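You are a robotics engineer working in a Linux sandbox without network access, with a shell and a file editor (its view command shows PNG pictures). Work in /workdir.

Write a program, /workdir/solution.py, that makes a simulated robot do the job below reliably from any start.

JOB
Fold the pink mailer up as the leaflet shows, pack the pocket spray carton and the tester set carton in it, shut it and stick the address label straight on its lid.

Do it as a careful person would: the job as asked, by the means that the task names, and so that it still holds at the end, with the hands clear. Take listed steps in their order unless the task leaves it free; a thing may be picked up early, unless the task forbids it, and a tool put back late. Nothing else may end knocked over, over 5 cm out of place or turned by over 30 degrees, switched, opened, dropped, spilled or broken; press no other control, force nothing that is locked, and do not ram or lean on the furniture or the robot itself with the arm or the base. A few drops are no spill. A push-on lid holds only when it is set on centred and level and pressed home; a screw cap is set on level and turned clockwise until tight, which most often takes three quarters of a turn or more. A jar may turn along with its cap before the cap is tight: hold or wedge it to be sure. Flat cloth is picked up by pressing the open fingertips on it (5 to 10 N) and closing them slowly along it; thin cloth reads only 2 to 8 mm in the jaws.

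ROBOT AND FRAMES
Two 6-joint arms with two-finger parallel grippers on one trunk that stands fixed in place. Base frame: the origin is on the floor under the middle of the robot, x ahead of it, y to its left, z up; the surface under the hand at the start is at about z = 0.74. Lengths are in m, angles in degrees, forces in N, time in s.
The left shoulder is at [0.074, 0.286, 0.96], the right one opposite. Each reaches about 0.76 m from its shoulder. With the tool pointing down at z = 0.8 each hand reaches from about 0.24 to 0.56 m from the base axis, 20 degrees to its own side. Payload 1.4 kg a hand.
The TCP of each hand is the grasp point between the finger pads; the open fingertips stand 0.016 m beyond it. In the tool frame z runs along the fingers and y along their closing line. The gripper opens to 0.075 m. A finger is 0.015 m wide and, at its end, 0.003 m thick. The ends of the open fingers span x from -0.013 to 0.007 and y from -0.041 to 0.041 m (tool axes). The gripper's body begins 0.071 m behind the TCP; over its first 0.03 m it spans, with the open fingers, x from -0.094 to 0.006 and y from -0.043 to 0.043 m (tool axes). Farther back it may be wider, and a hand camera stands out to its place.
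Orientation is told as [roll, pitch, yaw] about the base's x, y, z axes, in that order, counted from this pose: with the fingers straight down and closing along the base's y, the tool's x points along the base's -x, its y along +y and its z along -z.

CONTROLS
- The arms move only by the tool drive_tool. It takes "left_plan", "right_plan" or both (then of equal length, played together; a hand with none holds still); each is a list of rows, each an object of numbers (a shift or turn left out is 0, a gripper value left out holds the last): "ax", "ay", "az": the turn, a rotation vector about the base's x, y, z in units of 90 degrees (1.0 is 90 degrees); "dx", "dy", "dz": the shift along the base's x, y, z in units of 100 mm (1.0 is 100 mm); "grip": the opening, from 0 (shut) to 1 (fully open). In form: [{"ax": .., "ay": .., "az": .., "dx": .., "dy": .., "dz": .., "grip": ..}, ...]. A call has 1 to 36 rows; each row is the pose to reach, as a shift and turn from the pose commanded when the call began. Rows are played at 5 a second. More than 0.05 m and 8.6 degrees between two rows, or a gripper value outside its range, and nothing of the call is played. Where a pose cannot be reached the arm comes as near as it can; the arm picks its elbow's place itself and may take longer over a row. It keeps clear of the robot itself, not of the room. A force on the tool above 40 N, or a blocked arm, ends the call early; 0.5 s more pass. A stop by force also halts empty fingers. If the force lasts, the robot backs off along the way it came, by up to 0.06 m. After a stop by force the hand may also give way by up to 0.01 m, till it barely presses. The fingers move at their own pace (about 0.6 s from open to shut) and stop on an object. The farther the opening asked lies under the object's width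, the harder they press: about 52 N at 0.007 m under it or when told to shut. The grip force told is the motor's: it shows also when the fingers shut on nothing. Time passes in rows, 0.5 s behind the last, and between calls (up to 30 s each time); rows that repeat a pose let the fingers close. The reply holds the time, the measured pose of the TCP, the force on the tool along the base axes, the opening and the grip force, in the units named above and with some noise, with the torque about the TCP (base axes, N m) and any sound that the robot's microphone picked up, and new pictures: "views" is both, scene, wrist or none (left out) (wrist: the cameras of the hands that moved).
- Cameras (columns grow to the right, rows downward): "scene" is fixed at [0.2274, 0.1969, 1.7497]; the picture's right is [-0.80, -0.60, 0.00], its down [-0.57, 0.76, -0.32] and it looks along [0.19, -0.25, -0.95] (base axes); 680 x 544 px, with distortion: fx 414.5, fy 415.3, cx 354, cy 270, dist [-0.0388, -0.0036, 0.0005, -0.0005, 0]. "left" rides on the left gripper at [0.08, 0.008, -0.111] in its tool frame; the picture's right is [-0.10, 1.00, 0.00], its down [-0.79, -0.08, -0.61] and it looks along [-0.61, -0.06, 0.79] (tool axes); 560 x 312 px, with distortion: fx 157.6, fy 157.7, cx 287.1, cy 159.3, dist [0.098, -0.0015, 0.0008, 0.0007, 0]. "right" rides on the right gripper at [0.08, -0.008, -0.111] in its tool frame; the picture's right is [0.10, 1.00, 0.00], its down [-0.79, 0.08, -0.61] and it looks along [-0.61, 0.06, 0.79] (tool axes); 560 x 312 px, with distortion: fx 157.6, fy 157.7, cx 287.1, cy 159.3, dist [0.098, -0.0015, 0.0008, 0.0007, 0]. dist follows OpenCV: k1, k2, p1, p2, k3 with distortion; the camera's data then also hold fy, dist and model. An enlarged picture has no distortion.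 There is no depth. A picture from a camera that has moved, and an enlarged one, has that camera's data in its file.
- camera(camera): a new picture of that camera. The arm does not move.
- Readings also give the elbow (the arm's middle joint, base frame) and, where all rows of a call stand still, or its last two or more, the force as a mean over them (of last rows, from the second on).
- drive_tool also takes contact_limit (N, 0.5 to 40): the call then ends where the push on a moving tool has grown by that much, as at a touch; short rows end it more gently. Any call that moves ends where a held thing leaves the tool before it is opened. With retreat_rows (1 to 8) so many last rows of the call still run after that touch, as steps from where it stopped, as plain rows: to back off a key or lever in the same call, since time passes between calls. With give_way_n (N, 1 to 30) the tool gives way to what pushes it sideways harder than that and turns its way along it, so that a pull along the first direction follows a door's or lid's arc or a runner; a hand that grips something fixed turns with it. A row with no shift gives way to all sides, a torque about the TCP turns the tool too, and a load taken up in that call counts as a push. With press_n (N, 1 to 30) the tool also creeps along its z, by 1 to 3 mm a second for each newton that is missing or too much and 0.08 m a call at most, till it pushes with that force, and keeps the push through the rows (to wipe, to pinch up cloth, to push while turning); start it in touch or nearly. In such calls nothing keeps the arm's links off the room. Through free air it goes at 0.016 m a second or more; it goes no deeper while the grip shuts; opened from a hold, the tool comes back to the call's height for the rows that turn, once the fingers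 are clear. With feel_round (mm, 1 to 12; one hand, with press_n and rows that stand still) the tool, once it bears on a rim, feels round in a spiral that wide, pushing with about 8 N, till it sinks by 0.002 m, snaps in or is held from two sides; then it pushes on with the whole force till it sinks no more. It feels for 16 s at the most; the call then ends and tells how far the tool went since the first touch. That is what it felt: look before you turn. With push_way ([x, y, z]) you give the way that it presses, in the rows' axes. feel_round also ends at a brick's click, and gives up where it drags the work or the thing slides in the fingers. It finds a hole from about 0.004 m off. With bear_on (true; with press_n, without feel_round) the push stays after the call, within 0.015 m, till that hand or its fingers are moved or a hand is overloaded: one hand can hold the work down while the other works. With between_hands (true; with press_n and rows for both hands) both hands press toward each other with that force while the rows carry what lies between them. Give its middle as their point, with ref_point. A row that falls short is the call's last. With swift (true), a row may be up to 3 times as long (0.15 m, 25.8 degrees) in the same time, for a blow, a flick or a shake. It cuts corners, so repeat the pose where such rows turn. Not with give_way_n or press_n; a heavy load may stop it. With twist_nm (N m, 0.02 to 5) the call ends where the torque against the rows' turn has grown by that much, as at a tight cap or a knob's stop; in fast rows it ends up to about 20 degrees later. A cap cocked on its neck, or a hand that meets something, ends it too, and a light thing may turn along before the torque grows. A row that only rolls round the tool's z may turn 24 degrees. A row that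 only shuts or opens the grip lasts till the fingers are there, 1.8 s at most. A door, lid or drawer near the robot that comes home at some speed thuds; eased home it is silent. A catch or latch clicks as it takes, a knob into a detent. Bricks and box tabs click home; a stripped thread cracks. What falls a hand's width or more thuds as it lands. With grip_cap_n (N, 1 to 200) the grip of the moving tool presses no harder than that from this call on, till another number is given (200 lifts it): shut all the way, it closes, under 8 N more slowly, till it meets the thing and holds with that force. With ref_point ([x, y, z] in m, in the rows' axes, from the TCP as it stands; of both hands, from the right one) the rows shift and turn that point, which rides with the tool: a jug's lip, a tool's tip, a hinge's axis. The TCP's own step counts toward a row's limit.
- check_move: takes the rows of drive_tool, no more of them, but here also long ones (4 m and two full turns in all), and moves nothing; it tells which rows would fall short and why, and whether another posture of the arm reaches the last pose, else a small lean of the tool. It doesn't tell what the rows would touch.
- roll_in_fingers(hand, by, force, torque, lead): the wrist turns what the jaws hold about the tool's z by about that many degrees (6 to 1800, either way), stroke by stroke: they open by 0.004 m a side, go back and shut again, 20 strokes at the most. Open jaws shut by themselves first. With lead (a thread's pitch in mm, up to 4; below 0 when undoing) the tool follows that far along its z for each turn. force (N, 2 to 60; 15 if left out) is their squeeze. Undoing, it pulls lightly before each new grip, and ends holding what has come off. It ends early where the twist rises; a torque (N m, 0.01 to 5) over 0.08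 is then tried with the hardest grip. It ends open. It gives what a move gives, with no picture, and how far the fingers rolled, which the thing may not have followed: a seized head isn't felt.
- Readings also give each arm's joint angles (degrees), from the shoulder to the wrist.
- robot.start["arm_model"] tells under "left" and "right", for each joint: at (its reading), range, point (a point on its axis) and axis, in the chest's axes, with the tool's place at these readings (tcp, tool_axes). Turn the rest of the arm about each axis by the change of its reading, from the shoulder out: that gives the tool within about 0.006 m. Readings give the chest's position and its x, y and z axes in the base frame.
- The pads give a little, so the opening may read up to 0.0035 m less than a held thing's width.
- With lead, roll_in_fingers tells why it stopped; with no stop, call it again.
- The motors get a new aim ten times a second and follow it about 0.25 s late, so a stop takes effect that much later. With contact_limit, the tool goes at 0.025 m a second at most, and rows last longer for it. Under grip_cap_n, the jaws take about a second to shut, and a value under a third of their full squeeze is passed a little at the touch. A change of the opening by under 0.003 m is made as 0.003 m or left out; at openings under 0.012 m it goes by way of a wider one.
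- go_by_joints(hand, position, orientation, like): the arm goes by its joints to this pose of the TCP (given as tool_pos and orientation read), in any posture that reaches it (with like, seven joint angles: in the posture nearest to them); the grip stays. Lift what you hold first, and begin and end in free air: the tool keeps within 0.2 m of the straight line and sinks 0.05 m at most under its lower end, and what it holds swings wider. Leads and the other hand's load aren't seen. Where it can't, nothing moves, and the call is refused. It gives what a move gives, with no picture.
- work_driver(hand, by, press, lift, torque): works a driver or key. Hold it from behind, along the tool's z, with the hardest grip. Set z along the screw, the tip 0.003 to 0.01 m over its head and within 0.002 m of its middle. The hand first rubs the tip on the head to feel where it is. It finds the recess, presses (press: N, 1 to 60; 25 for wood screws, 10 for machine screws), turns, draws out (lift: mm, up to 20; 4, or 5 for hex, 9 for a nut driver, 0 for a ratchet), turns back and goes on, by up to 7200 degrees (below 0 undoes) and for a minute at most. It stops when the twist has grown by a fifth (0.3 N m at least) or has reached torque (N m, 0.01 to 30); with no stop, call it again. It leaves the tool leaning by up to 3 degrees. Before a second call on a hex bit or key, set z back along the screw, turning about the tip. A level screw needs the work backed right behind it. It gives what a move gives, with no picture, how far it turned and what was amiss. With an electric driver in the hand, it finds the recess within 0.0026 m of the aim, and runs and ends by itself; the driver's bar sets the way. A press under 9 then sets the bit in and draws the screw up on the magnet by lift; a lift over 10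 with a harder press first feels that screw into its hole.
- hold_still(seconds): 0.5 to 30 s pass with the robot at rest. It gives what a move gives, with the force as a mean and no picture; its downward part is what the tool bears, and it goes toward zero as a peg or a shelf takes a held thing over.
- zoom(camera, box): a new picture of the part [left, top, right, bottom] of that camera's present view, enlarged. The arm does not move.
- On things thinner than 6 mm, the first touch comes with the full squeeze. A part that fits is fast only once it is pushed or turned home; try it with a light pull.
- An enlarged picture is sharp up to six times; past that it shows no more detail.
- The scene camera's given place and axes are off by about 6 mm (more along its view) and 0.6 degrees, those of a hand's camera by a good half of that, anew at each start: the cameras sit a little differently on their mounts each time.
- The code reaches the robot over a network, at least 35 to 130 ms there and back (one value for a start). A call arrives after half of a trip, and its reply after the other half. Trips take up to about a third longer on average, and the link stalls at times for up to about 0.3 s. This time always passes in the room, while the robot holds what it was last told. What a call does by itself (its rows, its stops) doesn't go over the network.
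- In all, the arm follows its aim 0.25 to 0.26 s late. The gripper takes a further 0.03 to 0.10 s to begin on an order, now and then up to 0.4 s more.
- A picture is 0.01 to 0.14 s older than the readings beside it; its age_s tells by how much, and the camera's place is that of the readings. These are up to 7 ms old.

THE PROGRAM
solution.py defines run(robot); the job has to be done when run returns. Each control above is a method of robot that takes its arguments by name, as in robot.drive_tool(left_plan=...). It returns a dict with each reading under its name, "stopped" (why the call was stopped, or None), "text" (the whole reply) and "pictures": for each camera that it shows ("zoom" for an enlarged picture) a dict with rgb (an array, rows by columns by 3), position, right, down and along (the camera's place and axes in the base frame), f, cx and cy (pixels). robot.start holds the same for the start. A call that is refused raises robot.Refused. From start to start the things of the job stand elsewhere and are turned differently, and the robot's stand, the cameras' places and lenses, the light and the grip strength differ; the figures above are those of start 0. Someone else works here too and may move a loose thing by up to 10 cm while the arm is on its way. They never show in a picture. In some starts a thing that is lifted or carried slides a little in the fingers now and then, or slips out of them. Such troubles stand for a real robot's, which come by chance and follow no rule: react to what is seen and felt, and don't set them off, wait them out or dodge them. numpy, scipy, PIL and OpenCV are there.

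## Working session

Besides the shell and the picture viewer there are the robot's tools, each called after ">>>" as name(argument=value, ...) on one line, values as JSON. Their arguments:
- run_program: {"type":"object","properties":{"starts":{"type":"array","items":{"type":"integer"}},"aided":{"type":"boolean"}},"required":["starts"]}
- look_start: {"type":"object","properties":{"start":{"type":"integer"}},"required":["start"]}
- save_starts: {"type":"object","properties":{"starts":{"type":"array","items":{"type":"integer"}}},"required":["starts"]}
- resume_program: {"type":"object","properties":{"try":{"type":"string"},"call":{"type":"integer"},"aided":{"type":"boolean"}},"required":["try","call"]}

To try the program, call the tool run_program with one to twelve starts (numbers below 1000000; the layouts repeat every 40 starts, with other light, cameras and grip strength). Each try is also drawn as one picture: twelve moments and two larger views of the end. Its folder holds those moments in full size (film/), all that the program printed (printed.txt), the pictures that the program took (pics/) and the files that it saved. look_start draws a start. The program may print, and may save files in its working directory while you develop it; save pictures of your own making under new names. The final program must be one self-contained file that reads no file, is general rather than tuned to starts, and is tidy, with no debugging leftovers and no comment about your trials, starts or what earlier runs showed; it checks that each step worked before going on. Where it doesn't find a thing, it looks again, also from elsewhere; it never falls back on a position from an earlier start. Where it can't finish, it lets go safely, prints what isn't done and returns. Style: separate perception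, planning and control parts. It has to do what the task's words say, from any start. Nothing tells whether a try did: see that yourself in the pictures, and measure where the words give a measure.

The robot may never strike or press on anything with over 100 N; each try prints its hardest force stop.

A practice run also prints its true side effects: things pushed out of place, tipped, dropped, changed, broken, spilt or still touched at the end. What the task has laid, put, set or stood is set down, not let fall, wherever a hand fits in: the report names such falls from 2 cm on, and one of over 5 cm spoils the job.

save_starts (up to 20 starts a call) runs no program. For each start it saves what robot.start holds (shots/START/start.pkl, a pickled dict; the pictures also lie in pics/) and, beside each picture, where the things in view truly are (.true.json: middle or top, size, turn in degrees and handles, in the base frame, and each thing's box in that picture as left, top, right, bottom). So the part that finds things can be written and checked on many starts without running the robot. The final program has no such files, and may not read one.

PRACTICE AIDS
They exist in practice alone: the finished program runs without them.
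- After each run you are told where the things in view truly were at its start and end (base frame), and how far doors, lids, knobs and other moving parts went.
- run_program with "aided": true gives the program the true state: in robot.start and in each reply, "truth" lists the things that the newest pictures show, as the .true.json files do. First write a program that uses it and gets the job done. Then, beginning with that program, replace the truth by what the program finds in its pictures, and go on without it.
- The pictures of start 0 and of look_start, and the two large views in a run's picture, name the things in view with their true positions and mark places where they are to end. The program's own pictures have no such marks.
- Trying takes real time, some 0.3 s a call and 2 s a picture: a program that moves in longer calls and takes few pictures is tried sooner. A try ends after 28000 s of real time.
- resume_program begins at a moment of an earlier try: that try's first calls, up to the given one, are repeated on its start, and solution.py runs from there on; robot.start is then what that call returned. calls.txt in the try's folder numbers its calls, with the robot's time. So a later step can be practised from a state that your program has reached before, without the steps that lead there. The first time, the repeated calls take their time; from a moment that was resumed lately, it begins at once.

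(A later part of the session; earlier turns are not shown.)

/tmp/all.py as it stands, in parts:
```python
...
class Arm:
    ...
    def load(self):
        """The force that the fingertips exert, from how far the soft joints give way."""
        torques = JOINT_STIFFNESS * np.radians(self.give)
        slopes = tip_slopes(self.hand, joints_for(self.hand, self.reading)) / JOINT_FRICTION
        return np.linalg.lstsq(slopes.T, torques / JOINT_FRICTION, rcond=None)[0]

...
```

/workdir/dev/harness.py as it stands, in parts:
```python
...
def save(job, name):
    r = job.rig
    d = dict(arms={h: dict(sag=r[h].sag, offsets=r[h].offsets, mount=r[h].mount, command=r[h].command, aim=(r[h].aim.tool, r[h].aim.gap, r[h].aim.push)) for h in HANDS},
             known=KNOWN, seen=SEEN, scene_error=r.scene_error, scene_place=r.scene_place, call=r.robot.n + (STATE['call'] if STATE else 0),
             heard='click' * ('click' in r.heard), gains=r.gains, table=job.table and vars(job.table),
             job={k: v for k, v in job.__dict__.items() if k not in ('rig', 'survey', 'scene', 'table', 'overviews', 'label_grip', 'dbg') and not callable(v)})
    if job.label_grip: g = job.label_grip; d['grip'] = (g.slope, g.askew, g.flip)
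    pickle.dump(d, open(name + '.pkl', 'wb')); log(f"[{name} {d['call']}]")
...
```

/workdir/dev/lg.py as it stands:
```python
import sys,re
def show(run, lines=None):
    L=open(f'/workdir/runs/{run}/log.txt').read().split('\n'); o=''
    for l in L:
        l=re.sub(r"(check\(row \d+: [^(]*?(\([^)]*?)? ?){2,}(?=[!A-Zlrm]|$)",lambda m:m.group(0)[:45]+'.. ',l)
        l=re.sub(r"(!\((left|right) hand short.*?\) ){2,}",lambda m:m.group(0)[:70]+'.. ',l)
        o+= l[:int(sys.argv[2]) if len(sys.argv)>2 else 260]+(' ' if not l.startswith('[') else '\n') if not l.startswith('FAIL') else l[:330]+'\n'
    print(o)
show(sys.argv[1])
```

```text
truly, parts that move: pink mailer left wall top turns from 90 (shut) to 0 (open) degrees: -0 at the start, -0.3 to 98.9 on the way, 84 at the end; pink mailer left inner wall turns from 90 (shut) to 0 (open) degrees: -0 at the start, -0.3 to 110.9 on the way, 95.3 at the end; pink mailer left outer wall turns from 90 (shut) to 0 (open) degrees: -0 at the start, -0 to 90.4 on the way, 89.6 at the end; pink mailer left front ear turns from 90 (shut) to 0 (open) degrees: -0 at the start, -19.9 to 141.4 on the way, 89.4 at the end; pink mailer left back ear turns from 90 (shut) to 0 (open) degrees: 0 at the start, -4.7 to 151.8 on the way, 89.5 at the end; pink mailer tuck flap turns from 90 (shut) to 0 (open) degrees: -0 at the start, -3.9 to 114.9 on the way, 88.1 at the end; pink mailer lid turns from 90 (shut) to 0 (open) degrees: -0 at the start, -12.6 to 91.5 on the way, 91.5 at the end; pink mailer front wall turns from 90 (shut) to 0 (open) degrees: 0 at the start, 0 to 144.9 on the way, 89.4 at the end
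END t=1030 i-95 t-84 sp(2,14,0)z11 te(2,5,180)z29 la(19,1,0)z59

start 216: the program ran to its end; ended at 1112 s after 574 calls; force stops 0; side effects: none; picture: runs/213_start216/film.png
truly, at the start (base frame, m): pink mailer middle [0.407, -0.042, 0.741], turned -108.0 degrees; pocket spray carton middle [0.441, 0.219, 0.749], turned 39.0 degrees; pink mailer inside top [0.411, -0.043, 0.742], turned -108.0 degrees; tester set carton middle [0.56, 0.308, 0.748], turned -55.0 degrees; address label middle [0.454, -0.326, 0.815], turned -105.0 degrees; pink mailer right front ear middle [0.299, -0.119, 0.741], turned to -0.0 degrees (shut 90.0, open 0.0); pink mailer front wall middle [0.331, -0.017, 0.741], turned to 0.0 degrees (shut 90.0, open 0.0); pink mailer right outer wall middle [0.371, -0.152, 0.741], turned to -0.0 degrees (shut 90.0, open 0.0); pink mailer right wall top middle [0.362, -0.183, 0.741], turned to -0.0 degrees (shut 90.0, open 0.0); pink mailer right inner wall middle [0.352, -0.213, 0.741], turned to -0.0 degrees (shut 90.0, open 0.0); pink mailer left front ear middle [0.365, 0.084, 0.741], turned to -0.0 degrees (shut 90.0, open 0.0); pink mailer right back ear middle [0.45, -0.167, 0.741], turned to 0.0 degrees (shut 90.0, open 0.0); pink mailer back wall middle [0.484, -0.066, 0.741], turned to -0.0 degrees (shut 90.0, open 0.0); pink mailer left outer wall middle [0.443, 0.069, 0.741], turned to -0.0 degrees (shut 90.0, open 0.0); pink mailer left wall top middle [0.453, 0.1, 0.741], turned to -0.0 degrees (shut 90.0, open 0.0); pink mailer left back ear middle [0.515, 0.035, 0.741], turned to 0.0 degrees (shut 90.0, open 0.0)
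truly, at the end (base frame, m): pink mailer middle [0.394, -0.001, 0.741], turned -92.0 degrees; address label middle [0.396, -0.021, 0.799], turned -91.0 degrees; label feeder middle [0.495, -0.337, 0.777], turned -105.0 degrees; pink mailer left wall top middle [0.397, 0.083, 0.8], turned to 83.3 degrees (shut 90.0, open 0.0)
truly, parts that move: pink mailer right front ear turns from 90 (shut) to 0 (open) degrees: -0 at the start, -26.8 to 146.7 on the way, 89.4 at the end; pink mailer front wall turns from 90 (shut) to 0 (open) degrees: 0 at the start, 0 to 147.3 on the way, 89.4 at the end; pink mailer right outer wall turns from 90 (shut) to 0 (open) degrees: -0 at the start, -0 to 90.4 on the way, 89.6 at the end; pink mailer right wall top turns from 90 (shut) to 0 (open) degrees: -0 at the start, -0 to 95.3 on the way, 95.1 at the end; pink mailer right inner wall turns from 90 (shut) to 0 (open) degrees: -0 at the start, -0 to 106.3 on the way, 84.2 at the end; pink mailer left front ear turns from 90 (shut) to 0 (open) degrees: -0 at the start, -26.8 to 137.1 on the way, 89.4 at the end; pink mailer right back ear turns from 90 (shut) to 0 (open) degrees: 0 at the start, -4.9 to 146.8 on the way, 89.5 at the end; pink mailer back wall turns from 90 (shut) to 0 (open) degrees: -0 at the start, -0.1 to 138.4 on the way, 91 at the end
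END t=1112 i+84 i-96 t+95 t-83 sp(-2,14,1)z11 te(-5,10,1)z29 la(20,3,1)z59

start 224: the program ran to its end; ended at 1078 s after 556 calls; force stops 0; side effects: none; picture: runs/213_start224/film.png
truly, at the start (base frame, m): pink mailer middle [0.26, -0.013, 0.741], turned -85.0 degrees; pocket spray carton middle [0.276, 0.345, 0.749], turned 131.0 degrees; pink mailer inside top [0.264, -0.013, 0.742], turned -85.0 degrees; tester set carton middle [0.52, 0.22, 0.748], turned 4.0 degrees; address label middle [0.4, -0.334, 0.815], turned -60.0 degrees; pink mailer right back ear middle [0.349, -0.112, 0.741], turned to 0.0 degrees (shut 90.0, open 0.0); pink mailer back wall middle [0.34, -0.006, 0.741], turned to -0.0 degrees (shut 90.0, open 0.0); pink mailer right outer wall middle [0.271, -0.129, 0.741], turned to -0.0 degrees (shut 90.0, open 0.0); pink mailer right wall top middle [0.274, -0.161, 0.741], turned to -0.0 degrees (shut 90.0, open 0.0); pink mailer right lid wing middle [0.429, -0.096, 0.741], turned to 0.0 degrees (shut 90.0, open 0.0); pink mailer lid middle [0.419, 0.002, 0.741], turned to -0.0 degrees (shut 90.0, open 0.0); pink mailer right inner wall middle [0.277, -0.192, 0.741], turned to -0.0 degrees (shut 90.0, open 0.0); pink mailer right front ear middle [0.192, -0.127, 0.741], turned to -0.0 degrees (shut 90.0, open 0.0); pink mailer front wall middle [0.18, -0.021, 0.741], turned to -0.0 degrees (shut 90.0, open 0.0); pink mailer left back ear middle [0.328, 0.1, 0.741], turned to 0.0 degrees (shut 90.0, open 0.0); pink mailer left inner wall middle [0.243, 0.166, 0.741], turned to -0.0 degrees (shut 90.0, open 0.0)
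truly, at the end (base frame, m): pink mailer middle [0.364, -0.021, 0.741], turned -84.0 degrees; address label middle [0.368, -0.04, 0.799], turned -85.0 degrees; label feeder middle [0.438, -0.313, 0.777], turned -60.0 degrees; pink mailer right wall top middle [0.373, -0.105, 0.8], turned to 94.8 degrees (shut 90.0, open 0.0); pink mailer right front ear middle [0.344, -0.108, 0.769], turned to 89.4 degrees (shut 90.0, open 0.0); pink mailer right outer wall middle [0.373, -0.108, 0.771], turned to 89.6 degrees (shut 90.0, open 0.0); pink mailer right inner wall middle [0.372, -0.102, 0.771], turned to 84.5 degrees (shut 90.0, open 0.0); pink mailer right lid wing middle [0.372, -0.094, 0.776], turned to 100.4 degrees (shut 90.0, open 0.0)
truly, parts that move: pink mailer right back ear turns from 90 (shut) to 0 (open) degrees: 0 at the start, -5.7 to 147.4 on the way, 89.5 at the end; pink mailer back wall turns from 90 (shut) to 0 (open) degrees: -0 at the start, -0.2 to 138.8 on the way, 91.1 at the end; pink mailer right outer wall turns from 90 (shut) to 0 (open) degrees: -0 at the start, -0.1 to 90.4 on the way, 89.6 at the end; pink mailer right wall top turns from 90 (shut) to 0 (open) degrees: -0 at the start, -0 to 95.1 on the way, 94.8 at the end; pink mailer right lid wing turns from 90 (shut) to 0 (open) degrees: 0 at the start, 0 to 169.4 on the way, 100.4 at the end; pink mailer lid turns from 90 (shut) to 0 (open) degrees: -0 at the start, -13.5 to 91.5 on the way, 91.4 at the end; pink mailer right inner wall turns from 90 (shut) to 0 (open) degrees: -0 at the start, -0 to 109.7 on the way, 84.5 at the end; pink mailer right front ear turns from 90 (shut) to 0 (open) degrees: -0 at the start, -19.7 to 142 on the way, 89.4 at the end
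END t=1077 i+84 i-95 t+95 t-84 sp(-1,12,-179)z11 te(-1,3,-0)z29 la(19,2,-1)z59
```

```bash
cd /workdir; grep -h -o "LACK[^ ]*\|RSS.*" runs/213_start*/log.txt | tr '\n' ' '; echo; for n in 230 233; do python dev/lg.py 213_start$n 300 | grep -A3 "^shut_lid" | cut -c1-200; python -c "
import pickle; print(pickle.load(open('/workdir/runs/213_start$n/s22.pkl','rb'))['grip'])"; done; python - <<'E'
import glob, os
L=[]
for n in (230,233):
    fs=sorted(glob.glob(f'/workdir/runs/213_start{n}/pics/*.png')); z=[i for i,f in enumerate(fs) if 'zoom' in f][-3:]
    print([os.path.basename(f) for f in fs[-24:]])
E
```

```text
LACKl9/24:-15(-6) RSS 297 LACKl9/24:-16(-5) RSS 296 RSS 280 RSS 296 LACKl9/24:-16(-7) RSS 285 LACKl9/24:-16(3) RSS 302 LACKl9/24:-12(1) RSS 300 RSS 295 RSS 281 LACKl9/24:-17(-5) RSS 289 RSS 283 LACKl9/24:-13(2) RSS 296 
shut_lid l l<-1,-6,-0> m<-3,-5,-0 L91/91 w+90/101> B=91 L=91 T=88 [s22 499]
FAIL take_label: the label is still on the feeder r<-1,0,-1 w+90/101> la<7,1,-0> MOVED la<7,1,-0> 
take_label CLEAR@518(the label is still on the feeder) r<-1,0,-1 w+90/101> la<7,2,0> MOVED la<8,2,0> !!STOP@541(stopped in row 24 (right hand): the held thing left the tool; the comm)  [s23 543]
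lay_label  [s24 551]
(60, 0, -1)
shut_lid l l<-1,-2,0> m<-3,-1,1 L90/92 w-90/101 w+90/100> L=92 T=88 [s22 506]
take_label r<1,-1,0 w-90/101 w+90/100> la<1,2,0>  [s23 518]
lay_label  [s24 525]
FAIL press_label: the label does not lie straight on the lid la<1,1,-0> on(20,15,1) la<1,0,-0> on(20,15,0) 
(60, 0, -1)
['551_right.png', '553_right.png', '554_zoom.png', '561_right.png', '562_scene.png', '565_right.png', '568_right.png', '569_scene.png', '572_right.png', '575_right.png', '578_right.png', '582_right.png', '584_zoom.png', '589_right.png', '592_right.png', '599_right.png', '600_zoom.png', '607_right.png', '610_right.png', '616_right.png', '621_left.png', '622_right.png', '623_scene.png', '624_zoom.png']
['515_scene.png', '518_left.png', '519_scene.png', '522_left.png', '536_left.png', '537_scene.png', '542_right.png', '543_scene.png', '546_right.png', '549_right.png', '551_right.png', '554_right.png', '556_zoom.png', '561_right.png', '564_right.png', '571_right.png', '572_zoom.png', '579_right.png', '582_right.png', '588_right.png', '593_left.png', '594_right.png', '595_scene.png', '596_zoom.png']
```

```bash
cd /workdir/runs; A=213_start230/pics; B=213_start233/pics; python - <<'E'
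from PIL import Image, ImageDraw
A='/workdir/runs/213_start230/pics/'; B='/workdir/runs/213_start233/pics/'; C='/workdir/runs/213_start216/pics/'
import glob
fs=sorted(glob.glob(C+'*.png')); z=[i for i,f in enumerate(fs) if 'zoom' in f][-2]
L=[A+'551_right.png',A+'553_right.png',A+'578_right.png',A+'584_zoom.png',B+'549_right.png',B+'551_right.png',B+'554_right.png',B+'556_zoom.png',*fs[z-3:z+1]]
M=Image.new('RGB',(1280,780))
for k,f in enumerate(L):
    im=Image.open(f).convert('RGB'); im=(im.crop((170,20,410,215)) if im.width==560 else im).resize((320,260),Image.LANCZOS); ImageDraw.Draw(im).text((3,3),f[-24:],fill=(255,255,0)); M.paste(im,(k%4*320,k//4*260))
M.save('/tmp/m.png')
E
cd /workdir; grep -n "def refine_with_height" -A14 src/c_see.py; grep -n "^def locate" -A22 src/c_see.py;  grep -n "^def refine(" -A32 src/c_see.py; grep -n "^def agreement" -A12 src/c_see.py
```

```text
325:def refine_with_height(view, shape, place, reach, unsure):
326-    """A closer pose of a thing whose height is `unsure` by some millimetres, and the points that agree."""
327-    def model(values):
328-        return pose(values[:3]) @ place @ flat_shift((0, 0, values[3])), {}
329-
330-    values, _, agreed = fit_outline([view], shape, model, (reach / 3.5, reach / 3.5, unsure, 2), reach)
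331-    return model(values)[0], agreed
332-
333-
334-def locate(views, shape, base, folds={}, loose={}):
335-    """Pose and folds of a thing last known at `base`, also if it was moved; None if it isn't seen."""
336-    found = refine(views, shape, base, folds, loose)
337-    if agreement(views, shape, *found[:2]) < 0.93:
338-        rough = search(views, shape, yaw_of(base) + np.arange(-36, 37, 6), around(base, 124),
339-                       base[2, 3], folds)[0]
334:def locate(views, shape, base, folds={}, loose={}):
335-    """Pose and folds of a thing last known at `base`, also if it was moved; None if it isn't seen."""
336-    found = refine(views, shape, base, folds, loose)
337-    if agreement(views, shape, *found[:2]) < 0.93:
338-        rough = search(views, shape, yaw_of(base) + np.arange(-36, 37, 6), around(base, 124),
339-                       base[2, 3], folds)[0]
340-        other = refine(views, shape, rough, folds, loose)
341-        if explained(views, shape, *other[:2]) > 1.03 * explained(views, shape, *found[:2]):
342-            found = other
343-    return found[:2] if agreement(views, shape, *found[:2]) > 0.7 and found[2] >= 20 else None
344-
345-
346-def was_moved(views, shape, base, folds={}):
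347-    """Whether pictures from close by, which may show little of a thing, speak against its pose."""
348-    spots = shape.points('spots', base, folds)
349-    votes = np.array([view.read(view.votes(shape.colour), spots) for view in views])
350-    found, _, agreed = refine(views, shape, base, folds)
351-    return (votes < 0).sum() > 0.12 * max(abs(votes).sum(), 60) or (agreed > 25 and apart(found, base, 50) > 10)
352-
353-
354-def fold_evidence(view, base, folds):
355-    """How well a picture bears out the mailer's shape: the area of the right colour, and its edges."""
356-    frames = panel_frames(base, folds)
315:def refine(views, shape, base, folds={}, loose={}):
316-    """A closer pose of a thing, its folds with the `loose` ones fitted, and the points that agree."""
317-    def model(values):
318-        return base @ flat_shift(values), {**folds, **{
319-            name: folds.get(name, 0) + change for name, change in zip(loose, values[3:])}}
320-
321-    values, _, agreed = fit_outline(views, shape, model, [3.5, 3.5, 1.75, *loose.values()], 14)
322-    return *model(values), agreed
323-
324-
325-def refine_with_height(view, shape, place, reach, unsure):
326-    """A closer pose of a thing whose height is `unsure` by some millimetres, and the points that agree."""
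327-    def model(values):
328-        return pose(values[:3]) @ place @ flat_shift((0, 0, values[3])), {}
329-
330-    values, _, agreed = fit_outline([view], shape, model, (reach / 3.5, reach / 3.5, unsure, 2), reach)
331-    return model(values)[0], agreed
332-
333-
334-def locate(views, shape, base, folds={}, loose={}):
335-    """Pose and folds of a thing last known at `base`, also if it was moved; None if it isn't seen."""
336-    found = refine(views, shape, base, folds, loose)
337-    if agreement(views, shape, *found[:2]) < 0.93:
338-        rough = search(views, shape, yaw_of(base) + np.arange(-36, 37, 6), around(base, 124),
339-                       base[2, 3], folds)[0]
340-        other = refine(views, shape, rough, folds, loose)
341-        if explained(views, shape, *other[:2]) > 1.03 * explained(views, shape, *found[:2]):
342-            found = other
343-    return found[:2] if agreement(views, shape, *found[:2]) > 0.7 and found[2] >= 20 else None
344-
345-
346-def was_moved(views, shape, base, folds={}):
347-    """Whether pictures from close by, which may show little of a thing, speak against its pose."""
237:def agreement(views, shape, base, folds={}):
238-    """How far the colours that are seen bear out a pose, from -1 to 1; near 0 if few are seen."""
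239-    spots = shape.points('spots', base, folds)
240-    votes = np.array([view.read(view.votes(shape.colour), spots) for view in views])
241-    return votes.sum() / max(abs(votes).sum(), len(spots) / 6)
242-
243-
244-def explained(views, shape, base, folds):
245-    """The pixels of the thing's colour that a pose accounts for, less those of others that it covers."""
246-    return sum((view.votes(shape.colour) * shape.silhouette(view, shape.frames(base, folds))).sum() for view in views)
247-
248-
249-def edge_normals(view, points, ways):
```

View /tmp/m.png

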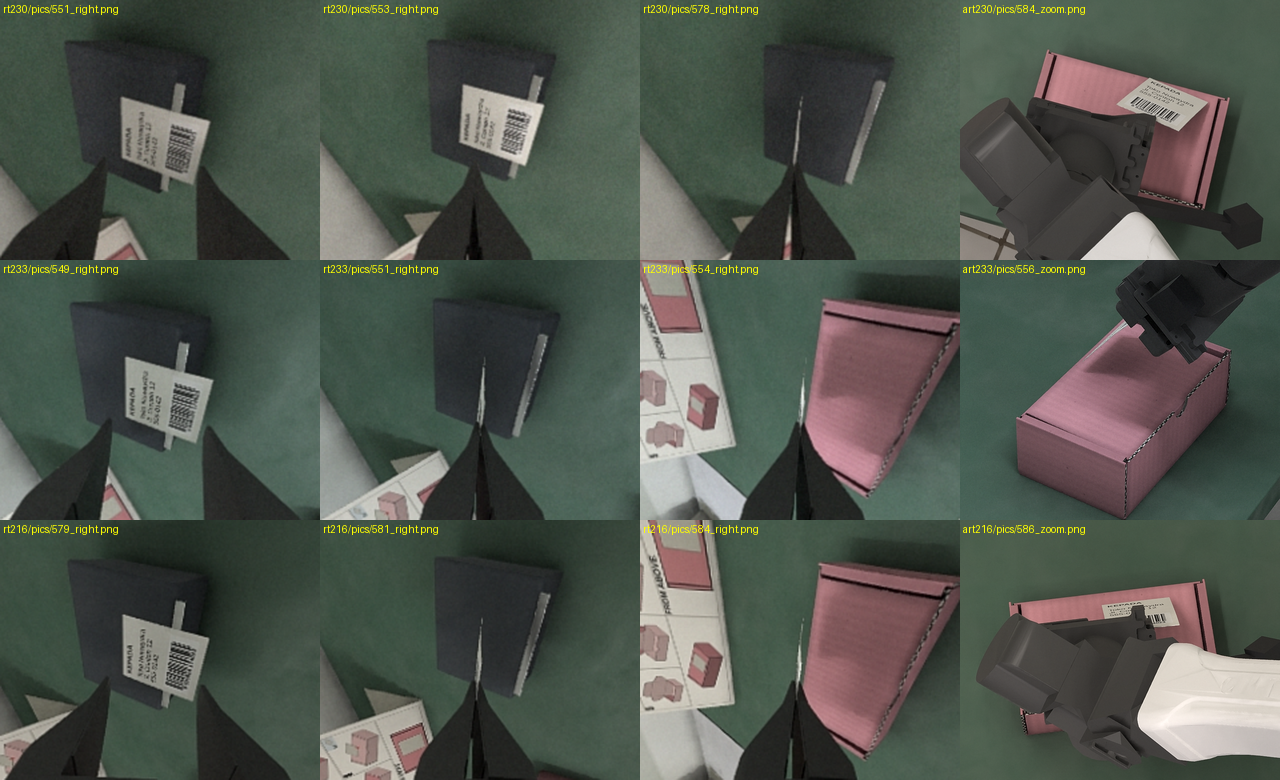

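```bash
cd /workdir && ls && ls runs | tail -30 && wc -l src/*.py
```

```text
dev
final_209.py
pics
runs
shots
solution.py
src
src_old
src_old2
src_old3
src_old4
start0
209_start32
209_start33
209_start34
209_start35
210_start204
210_start209
210_start210
210_start212
210_start215
210_start220
210_start223
210_start226
210_start228
210_start231
210_start232
210_start234
211_start228
212_start204
213_start201
213_start208
213_start213
213_start216
213_start224
213_start227
213_start228
213_start229
213_start230
213_start233
213_start235
213_start268
   194 src/a_base.py
   147 src/b_arm.py
   523 src/c_see.py
   132 src/e_plan.py
   440 src/f_moves.py
   255 src/f_places.py
   253 src/g_ctrl.py
   108 src/h_job.py
   207 src/i_eyes.py
   472 src/j_steps.py
    14 src/k_run.py
  2745 total
```

```bash
cd /workdir && grep -n "def take_label" -A 150 src/j_steps.py
```

```text
417:    def take_label(self):
418-        self.look('right')
419-        self.go('right', *self.approach('right', lambda: self.look_at('label'), self.label_grip.take_way))
420-        require(agreement([self.rig.view('right')], SHAPES['label'], self.places['label']) < 0.15,
421-                'the label is still on the feeder')
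422-
423-    def lay_label(self):
424-        arm, way = self.rig['right'], [stop.placed(LABEL_SPOT) for stop in self.label_grip.lay_way()]
425-        arm.cargo = self.label_grip.label_balls()
426-        hover, *rest = self.approach_mailer('right', lambda: way, True)
427-        arm.cargo = NO_BALLS
428-        self.go('right', hover)
429-        shift = self.look_at_hovering_label()
430-        self.go('right', *(stop.moved(shift) for stop in [hover, *rest]))
431-
432-    def press_label(self):
433-        self.go('right', *self.approach('right', self.look_at_lid, smooth_way))
434-        label = self.look_at_lid()[1]
435-        require(on_lid(inverse(self.base) @ label), 'the label does not lie straight on the lid')
436-
437-    def get_ready(self):
438-        self.insist(self.calibrate, HIGH_LOOKS)
439-        self.find_things()
440-        self.insist(self.lay_out_blank)
441-        self.insist(self.calibrate, CLOSE_LOOKS)
442-
443-    def fold_walls(self):
444-        self.insist(self.raise_back_wall, tries=5)
445-        self.insist(self.raise_front_wall)
446-
447-    def fold_sides(self):
448-        for hand in ('right', 'left'):
449-            self.insist(self.bring, side_stage(hand), OTHER[hand], 'front')
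450-            with suppress(Failure):
451-                self.insist(self.fold_ears, hand, EAR_WELL_IN)
452-            self.insist(self.fold_ears, hand, EAR_IN)
453-            self.insist(self.roll_side_wall, hand)
454-            self.insist(self.lock_side_wall, hand)
455-        self.folds.update(TRAY)
456-
457-    def pack_cartons(self):
458-        for name in CARTONS:
459-            self.insist(self.pack, name, tries=4)
460-
461-    def shut(self):
462-        hand, self.label_grip = plan_finish(self.table, self.places['label'])
463-        self.insist(self.bring, lid_stage(hand, self.label_grip), OTHER[hand], 'tuck')
464-        self.insist(self.fold_wing, hand)
465-        self.insist(self.fold_wing, OTHER[hand])
466-        self.insist(self.fold_tuck, hand)
467-        self.insist(self.shut_lid, hand, tries=5)
468-
469-    def label(self):
470-        self.insist(self.take_label)
471-        self.insist(self.lay_label, tries=1)
472-        self.insist(self.press_label, tries=2)
```

```bash
cd /workdir && cat src/i_eyes.py
```

```text
# ============================================================== control: looking

FINGERTIP_BOX = (200, 100, 380, 200)
HIGH_LOOKS = [(170, 0, 10, 0), (70, 15, 10, -60)]
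CLOSE_LOOKS = [(50, 0, 10, 0), (50, 45, 10, 0), (60, 15, 25, 20), (60, 10, 0, -70), (110, 10, 5, 0)]
SEARCH_SPOTS = [(270, 330, 0), (380, 300, 6), (330, 100, 0), (500, 280, 12), (480, 60, 12)]


class Eyes(Hands):
    """Looking for things, and finding out how far the robot is from what it reads."""

    def __init__(self, robot):
        super().__init__(robot)
        self.survey = Survey(self.rig)
        self.overviews = [self.rig.placed(*entry) for entry in robot.start['pictures'].items()]

    def look_from(self, hand, spot, height, inward, forward, yaw):
        rotation = lean(hand, inward, forward, yaw)
        tool = tip_at(spot + UP * height - rotation[:, 2] * (1, 1, 0) * 40, rotation)
        self.travel(hand, Stop(within_reach(hand, tool), FULL_GAP))
        return self.rig.view(hand)

    def roam(self, hands):
        """Pictures from all over the table, taken as they are asked for."""
        for x, y, forward in SEARCH_SPOTS:
            for hand in hands:
                view = self.look_from(hand, vec(x, SIDE[hand] * y, TABLE), 200, 0, forward, 0)
                self.park(hand)
                yield [view]

    def find(self, shape, yaws, views, hands, height=TABLE, least=0.5):
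        """Search the whole table in these pictures, then with the hands' cameras until the thing is there."""
        for views in chain([views] * bool(views), self.roam(hands)):
            rough, score = search(views, shape, yaws, height=height)
            if score > least:
                return refine(views, shape, rough)[0]
        raise Failure(f'the {shape.colour} thing is nowhere to be seen')

    def overview(self):
        """The scene camera's picture with both hands out of the way."""
        self.park(*HANDS)
        self.overviews.append(self.rig.view('scene'))
        return self.overviews[-1]

    def find_blank(self):
        self.base = self.find(MAILER, range(0, 360, 6), [self.overview()], HANDS)

    def calibrate(self, looks):
        """Picture the flat blank from the scene camera and from several poses of each hand."""
        survey, rough = self.survey, looks is HIGH_LOOKS
        self.find_blank()
        survey.blank_lies_at(self.base)
        rim = MAILER.points('outline', self.base, {})
        survey.add_picture(self.rig.view('scene', self.overviews[-1].box_round(rim)), True)
        for hand in HANDS:
            used = 0
            for k, look in enumerate(looks):
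                view = self.look_from(hand, apply(survey.blank, (0, 20, 0)), *look)
                used += survey.add_picture(view, rough)
                if rough:
                    self.overviews.append(view)
                elif k % 3 == 0:
                    survey.add_fingertips(self.rig.view(hand, FINGERTIP_BOX))
                survey.settle()
            self.park(hand)
            require(used >= len(looks) / 2, f'the {hand} camera does not make out the blank')
        self.base, after = survey.blank, locate([self.overview()], MAILER, survey.blank)
        if after and apart(after[0], self.base) > 8:
            survey.forget_placing()
            raise Failure('the blank was moved')

    def find_thing(self, name, views):
        if name == 'label':
            self.places[name] = self.find(SHAPES[name], range(-180, 0, 9), views, ['right'], TABLE + FEEDER[2], 0.72)
        else:
            self.places[name] = self.find(SHAPES[name], range(0, 180, 9), views, ['left'])

    def find_things(self):
        for view in self.overviews:
            self.rig.place_again(view)
        for name in SHAPES:
            self.find_thing(name, self.overviews)
        self.look_at('label')
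        self.table = Table(self.overviews, self.obstacles() + mailer_blocks(self.base, {}))

    def loose_folds(self):
        """The creases that may have sprung a little, with the degrees by which they may be off."""
        if self.folds.get('inner-', 0) > 80:
            return {'lid': 3, **{name: 6 for name in ('tuck', 'wing+', 'wing-') if name in self.folds}}
        walls = FRONT_EARS_SPRUNG if self.folds.get('inner+', 0) > 80 else WALLS_UP
        return {name: 3 for name in walls if name in self.folds}

    def view_of(self, hand, point, *lean_of_hand):
        self.let_go(hand)
        self.travel(hand, Stop(plan_look(self.room(hand), point, *lean_of_hand), FULL_GAP))
        return self.rig.view(hand)

    def mailer_view(self, camera, height=20):
        middle, crosswise = self.base[:3, 3] + UP * height, abs(self.base[0, 0])
        if camera == 'left' and crosswise > 0.7 and 'right' not in self.holds:
            return self.view_of(camera, middle + (-110, -40, 0), 5)
        if camera in HANDS:
            return self.view_of(camera, middle + (-55 * crosswise, SIDE[camera] * 50, 0), 35)
        surroundings = apply(self.base, np.c_[arc((0, 0), 250, 0, 330, 12), np.zeros(12)])
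        return self.rig.view('scene', self.overview().box_round(surroundings))

    def spot_mailer(self, views):
        found = locate(views, MAILER, self.base, self.folds, self.loose_folds())
        if found:
            self.base, self.folds = found
        return bool(found)

    def look(self, hand):
        """Find the mailer anew with this hand's camera, if need be with the scene camera's help."""
        if not self.spot_mailer([self.mailer_view(hand)]):
            self.park(hand)
            views = [self.rig.view('scene'), self.look_from(hand, self.base[:3, 3], 300, 20, 12, 0)]
            require(self.spot_mailer(views) and self.spot_mailer([self.mailer_view(hand)]),
                    'the mailer is not where it was')
        return MAILER, self.base, self.folds

    def measure(self, cameras, creases, angles, height):
        views = [self.mailer_view(camera, height) for camera in cameras]
        fit = fit_fold(views, self.base, self.folds, self.loose_folds(), creases, angles)
        require(agreement(views, MAILER, *fit) > 0.5, 'the mailer is not where it was')
        self.base, self.folds = fit

    @contextmanager
    def folding(self, cameras, creases, aim, angles, height=20):
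        """Whether the moves inside go well or not, the creases that they bend are measured afterwards."""
        try:
            yield
        except Failure:
            self.stand_clear()
        self.folds = {**self.folds, **dict.fromkeys(creases, aim)}
        self.measure(cameras, creases, angles, height)

    def look_at(self, name):
        """Find a carton or the label anew from close by; search the table if it is gone."""
        hand, shape = 'right' if name == 'label' else 'left', SHAPES[name]
        for attempt in range(4):
            place = self.places[name]
            view = self.view_of(hand, place[:3, 3], 10 * attempt)
            view.clear &= 1 - view.cover([apply(panel_frames(self.base, self.folds)['front'], PANELS['front'].outline)])
            found = locate([view], shape, place)
            if found:
                self.places[name] = found[0]
                if apart(found[0], place) < 40:
                    return shape, found[0], {}
            else:
                self.find_thing(name, [self.overview()] * (attempt % 2 == 0))
        raise Failure(f'the {name} cannot be made out')

    def check_cartons(self):
        """Look again at those of the waiting cartons that seem to have been moved."""
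        waiting = [name for name in CARTONS if name in self.places]
        views = [self.rig.view('scene')] if waiting else []
        for name in waiting:
            if agreement(views, SHAPES[name], self.places[name]) < -0.2:
                self.look_at(name)
                self.park('left')

    def look_at_hovering_label(self):
        """The level shift that puts the far edge of the label in the jaws over its place on the lid."""
        shape, meant = SHAPES['label'], self.base @ LABEL_HOVERING
        view = self.rig.view('scene', self.overviews[-1].box_round(apply(self.base, BASE_CORNERS * 1.4 + UP * WALL)))
        found, agreed = refine_with_height(view, shape, meant, 20, 1.5)
        view.clear &= 1 - view.cover([apply(found, shape.faces['top'].outline * 1.2)])
        base = refine([view], MAILER, self.base, self.folds)[0]
        return (apply(base @ LABEL_HOVERING, FAR_EDGE) - apply(found, FAR_EDGE)) * (1, 1, 0) * (agreed > 12)

    def look_at_lid(self):
        """Find the label that lies on the shut mailer, and the mailer under it."""
        for inward in (0, 25):
            meant = self.base @ LABEL_SPOT
            views = [self.view_of('right', meant[:3, 3], inward)]
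            found = locate(views, SHAPES['label'], meant)
            if found:
                bases = self.base, found[0] @ inverse(LABEL_SPOT)
                self.base = max((refine(views, MAILER, base, self.folds) for base in bases),
                                key=lambda fit: fit[2])[0]
                return SHAPES['label'], found[0], {}
        raise Failure('the label is not seen on the lid')

    def approach(self, hand, sight, way_of, seen=None):
        """Go to the start of a way that is given in a thing's axes, and give the rest of it.

        `sight` looks at the thing, unless it was just `seen`, and again if it seems moved on arrival."""
        before = None
        for _ in range(4):
            shape, place, folds = seen or sight()
            way = way_of()
            self.travel(hand, way[0].placed(place))
            view = self.rig.view(hand)
            if (before is not None and apart(before, place) < 6) or not was_moved([view], shape, place, folds):
                if shape is not MAILER:
                    closer, agreed = refine_with_height(view, shape, place, 14, 4)
                    place = closer if agreed > 40 else place
                return [stop.placed(place) for stop in way[1:]]
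            before, seen = place, None
        raise Failure('a thing does not lie still')

    def approach_mailer(self, hand, way_of, looked=False):
        seen = (MAILER, self.base, self.folds) if looked else None
        return self.approach(hand, lambda: self.look(hand), way_of, seen)
```

```bash
cd /workdir && grep -n "LABEL_SPOT\b" src/*.py | head; sed -n '/^LABEL_SPOT/,$p' src/f_moves.py
```

```text
src/f_moves.py:365:LABEL_SPOT = pose((20, 2, WALL + CARD))
src/f_moves.py:367:LABEL_HOVERING = pose(UP * HOVER) @ LABEL_SPOT @ about(FAR_EDGE, (-52, 0, 0))
src/f_places.py:111:        ways['right'] += [stop.placed(LABEL_SPOT) for stop in grip.lay_way()]
src/f_places.py:133:        stage = Stage(LID_AWAY, SHUT, {'right': [stop.placed(LABEL_SPOT) for stop in grip.lay_way()]})
src/i_eyes.py:177:            meant = self.base @ LABEL_SPOT
src/i_eyes.py:181:                bases = self.base, found[0] @ inverse(LABEL_SPOT)
src/j_steps.py:424:        arm, way = self.rig['right'], [stop.placed(LABEL_SPOT) for stop in self.label_grip.lay_way()]
LABEL_SPOT = pose((20, 2, WALL + CARD))
FAR_EDGE = vec(0, LABEL[1] / 2, 0)
LABEL_HOVERING = pose(UP * HOVER) @ LABEL_SPOT @ about(FAR_EDGE, (-52, 0, 0))


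class LabelGrip:
    """A pinch on the label's free end by fingers that come `askew`; ways are in the label's axes."""

    LAYING_SLOPE = 48

    def __init__(self, slope, askew, flip):
        self.slope, self.askew, self.flip = slope, askew, flip
        z = vec(sind(askew), cosd(askew), 0)
        x = np.cross(UP, z) * flip
        self.axes = np.stack([x, np.cross(z, x), z], 1)

    def at(self, v, w, slope, gap=0.0, **more):
        """The stop with the lower fingertip at this place and the label's end bent up by `slope`."""
        return touch(vec(0, v, w), turn((-slope, 0, 0)) @ self.axes, gap, -self.flip * gap / 2,
                     **{'speed': 30, **more})

    def take_way(self):
        """Come up under the free end and shut the jaws while it bends up; then peel it off."""
        slope = self.slope
        end, wide = 14 * cosd(slope) - LABEL[1] / 2, min(32 / cosd(slope), FULL_GAP)
        clear = self.at(end - 15, -wide * cosd(slope) / 2, slope, wide)

        def closing(v, gap, **more):
            return self.at(end + v, 10 - gap * cosd(slope), slope, gap, **more)

        return [clear.moved(UP * 45), clear, clear.moved((0, 18, 0)), closing(5, 26), closing(9, 12, speed=15),
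                closing(14, 0, speed=10, rest=0.8), *(self.at(v, w, slope) for v, w in ((-15, 25), (-8, 50), (0, 85)))]

    def label_balls(self):
        """Balls in tool axes that fill the label in the jaws."""
        spots = [(u, v, 0) for u in (-20, 0, 20) for v in (0, 20, 40, 58)]
        return np.c_[apply(inverse(self.at(0, 0, 0).tool), spots), [16] * len(spots)]

    def lay_way(self):
        """Set the far edge down and lower the rest about it; then peel the lower finger off the glue.

        Meanwhile the upper finger holds the label on the lid. A hand that comes far askew rolls up off the lid."""
        free = LABEL[1] - BITE
        end = LABEL[1] / 2 - free

        def hinged(angle, lift=0):
            return self.at(LABEL[1] / 2 - free * cosd(angle), free * sind(angle) + lift, self.LAYING_SLOPE)

        def holding(gap, force, w=0, **more):
            return touch(vec(0, end + 23, w), turn((-96, 0, 0)) @ self.axes, gap, self.flip * gap / 2,
                         push=UP * -force, **{'speed': 15, **more})

        def rolled(stop):
            roll = self.askew - np.clip(self.askew, -36, 36)
            return stop.but(tool=about(apply(stop.tool, TIP), (0, roll, 0)) @ stop.tool)

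        near_lid = [hinged(10), hinged(4).but(rest=0.6), self.at(end + 1, 4, self.LAYING_SLOPE, 24, speed=8, rest=0.4),
                    self.at(end - 4, 5, 72, 26), holding(30, 0, 2), holding(30, 7, rest=0.4),
                    holding(56, 7, speed=8, rest=0.6), holding(56, 0), holding(56, 0, 40, speed=60)]
        return [hinged(50, 35), hinged(50, HOVER), hinged(50, 3).but(rest=0.4), hinged(40), hinged(25),
                *map(rolled, near_lid)]


def smooth_way():
    """Press the laid label down spot by spot, from its far end on."""
    way = []
    for v in (32, 16, 0, -16, -32):
        above, down, pressed = press_on(vec(0, v, 1), stance('right', 0, 15), 7)
        way += [stop.but(gap=34) for stop in (above, down, pressed.but(rest=0.6), down, above.but(speed=60))]
    return way


def on_lid(label):
    """Whether a label at this pose in the mailer's axes lies straight and wholly on the lid."""
    corners = apply(label, SHAPES['label'].faces['top'].outline)
    return abs(wrap(yaw_of(label), 180)) < 6 and (abs(corners[:, :2]) < (WING_U, HALF_V + 3)).all()
```

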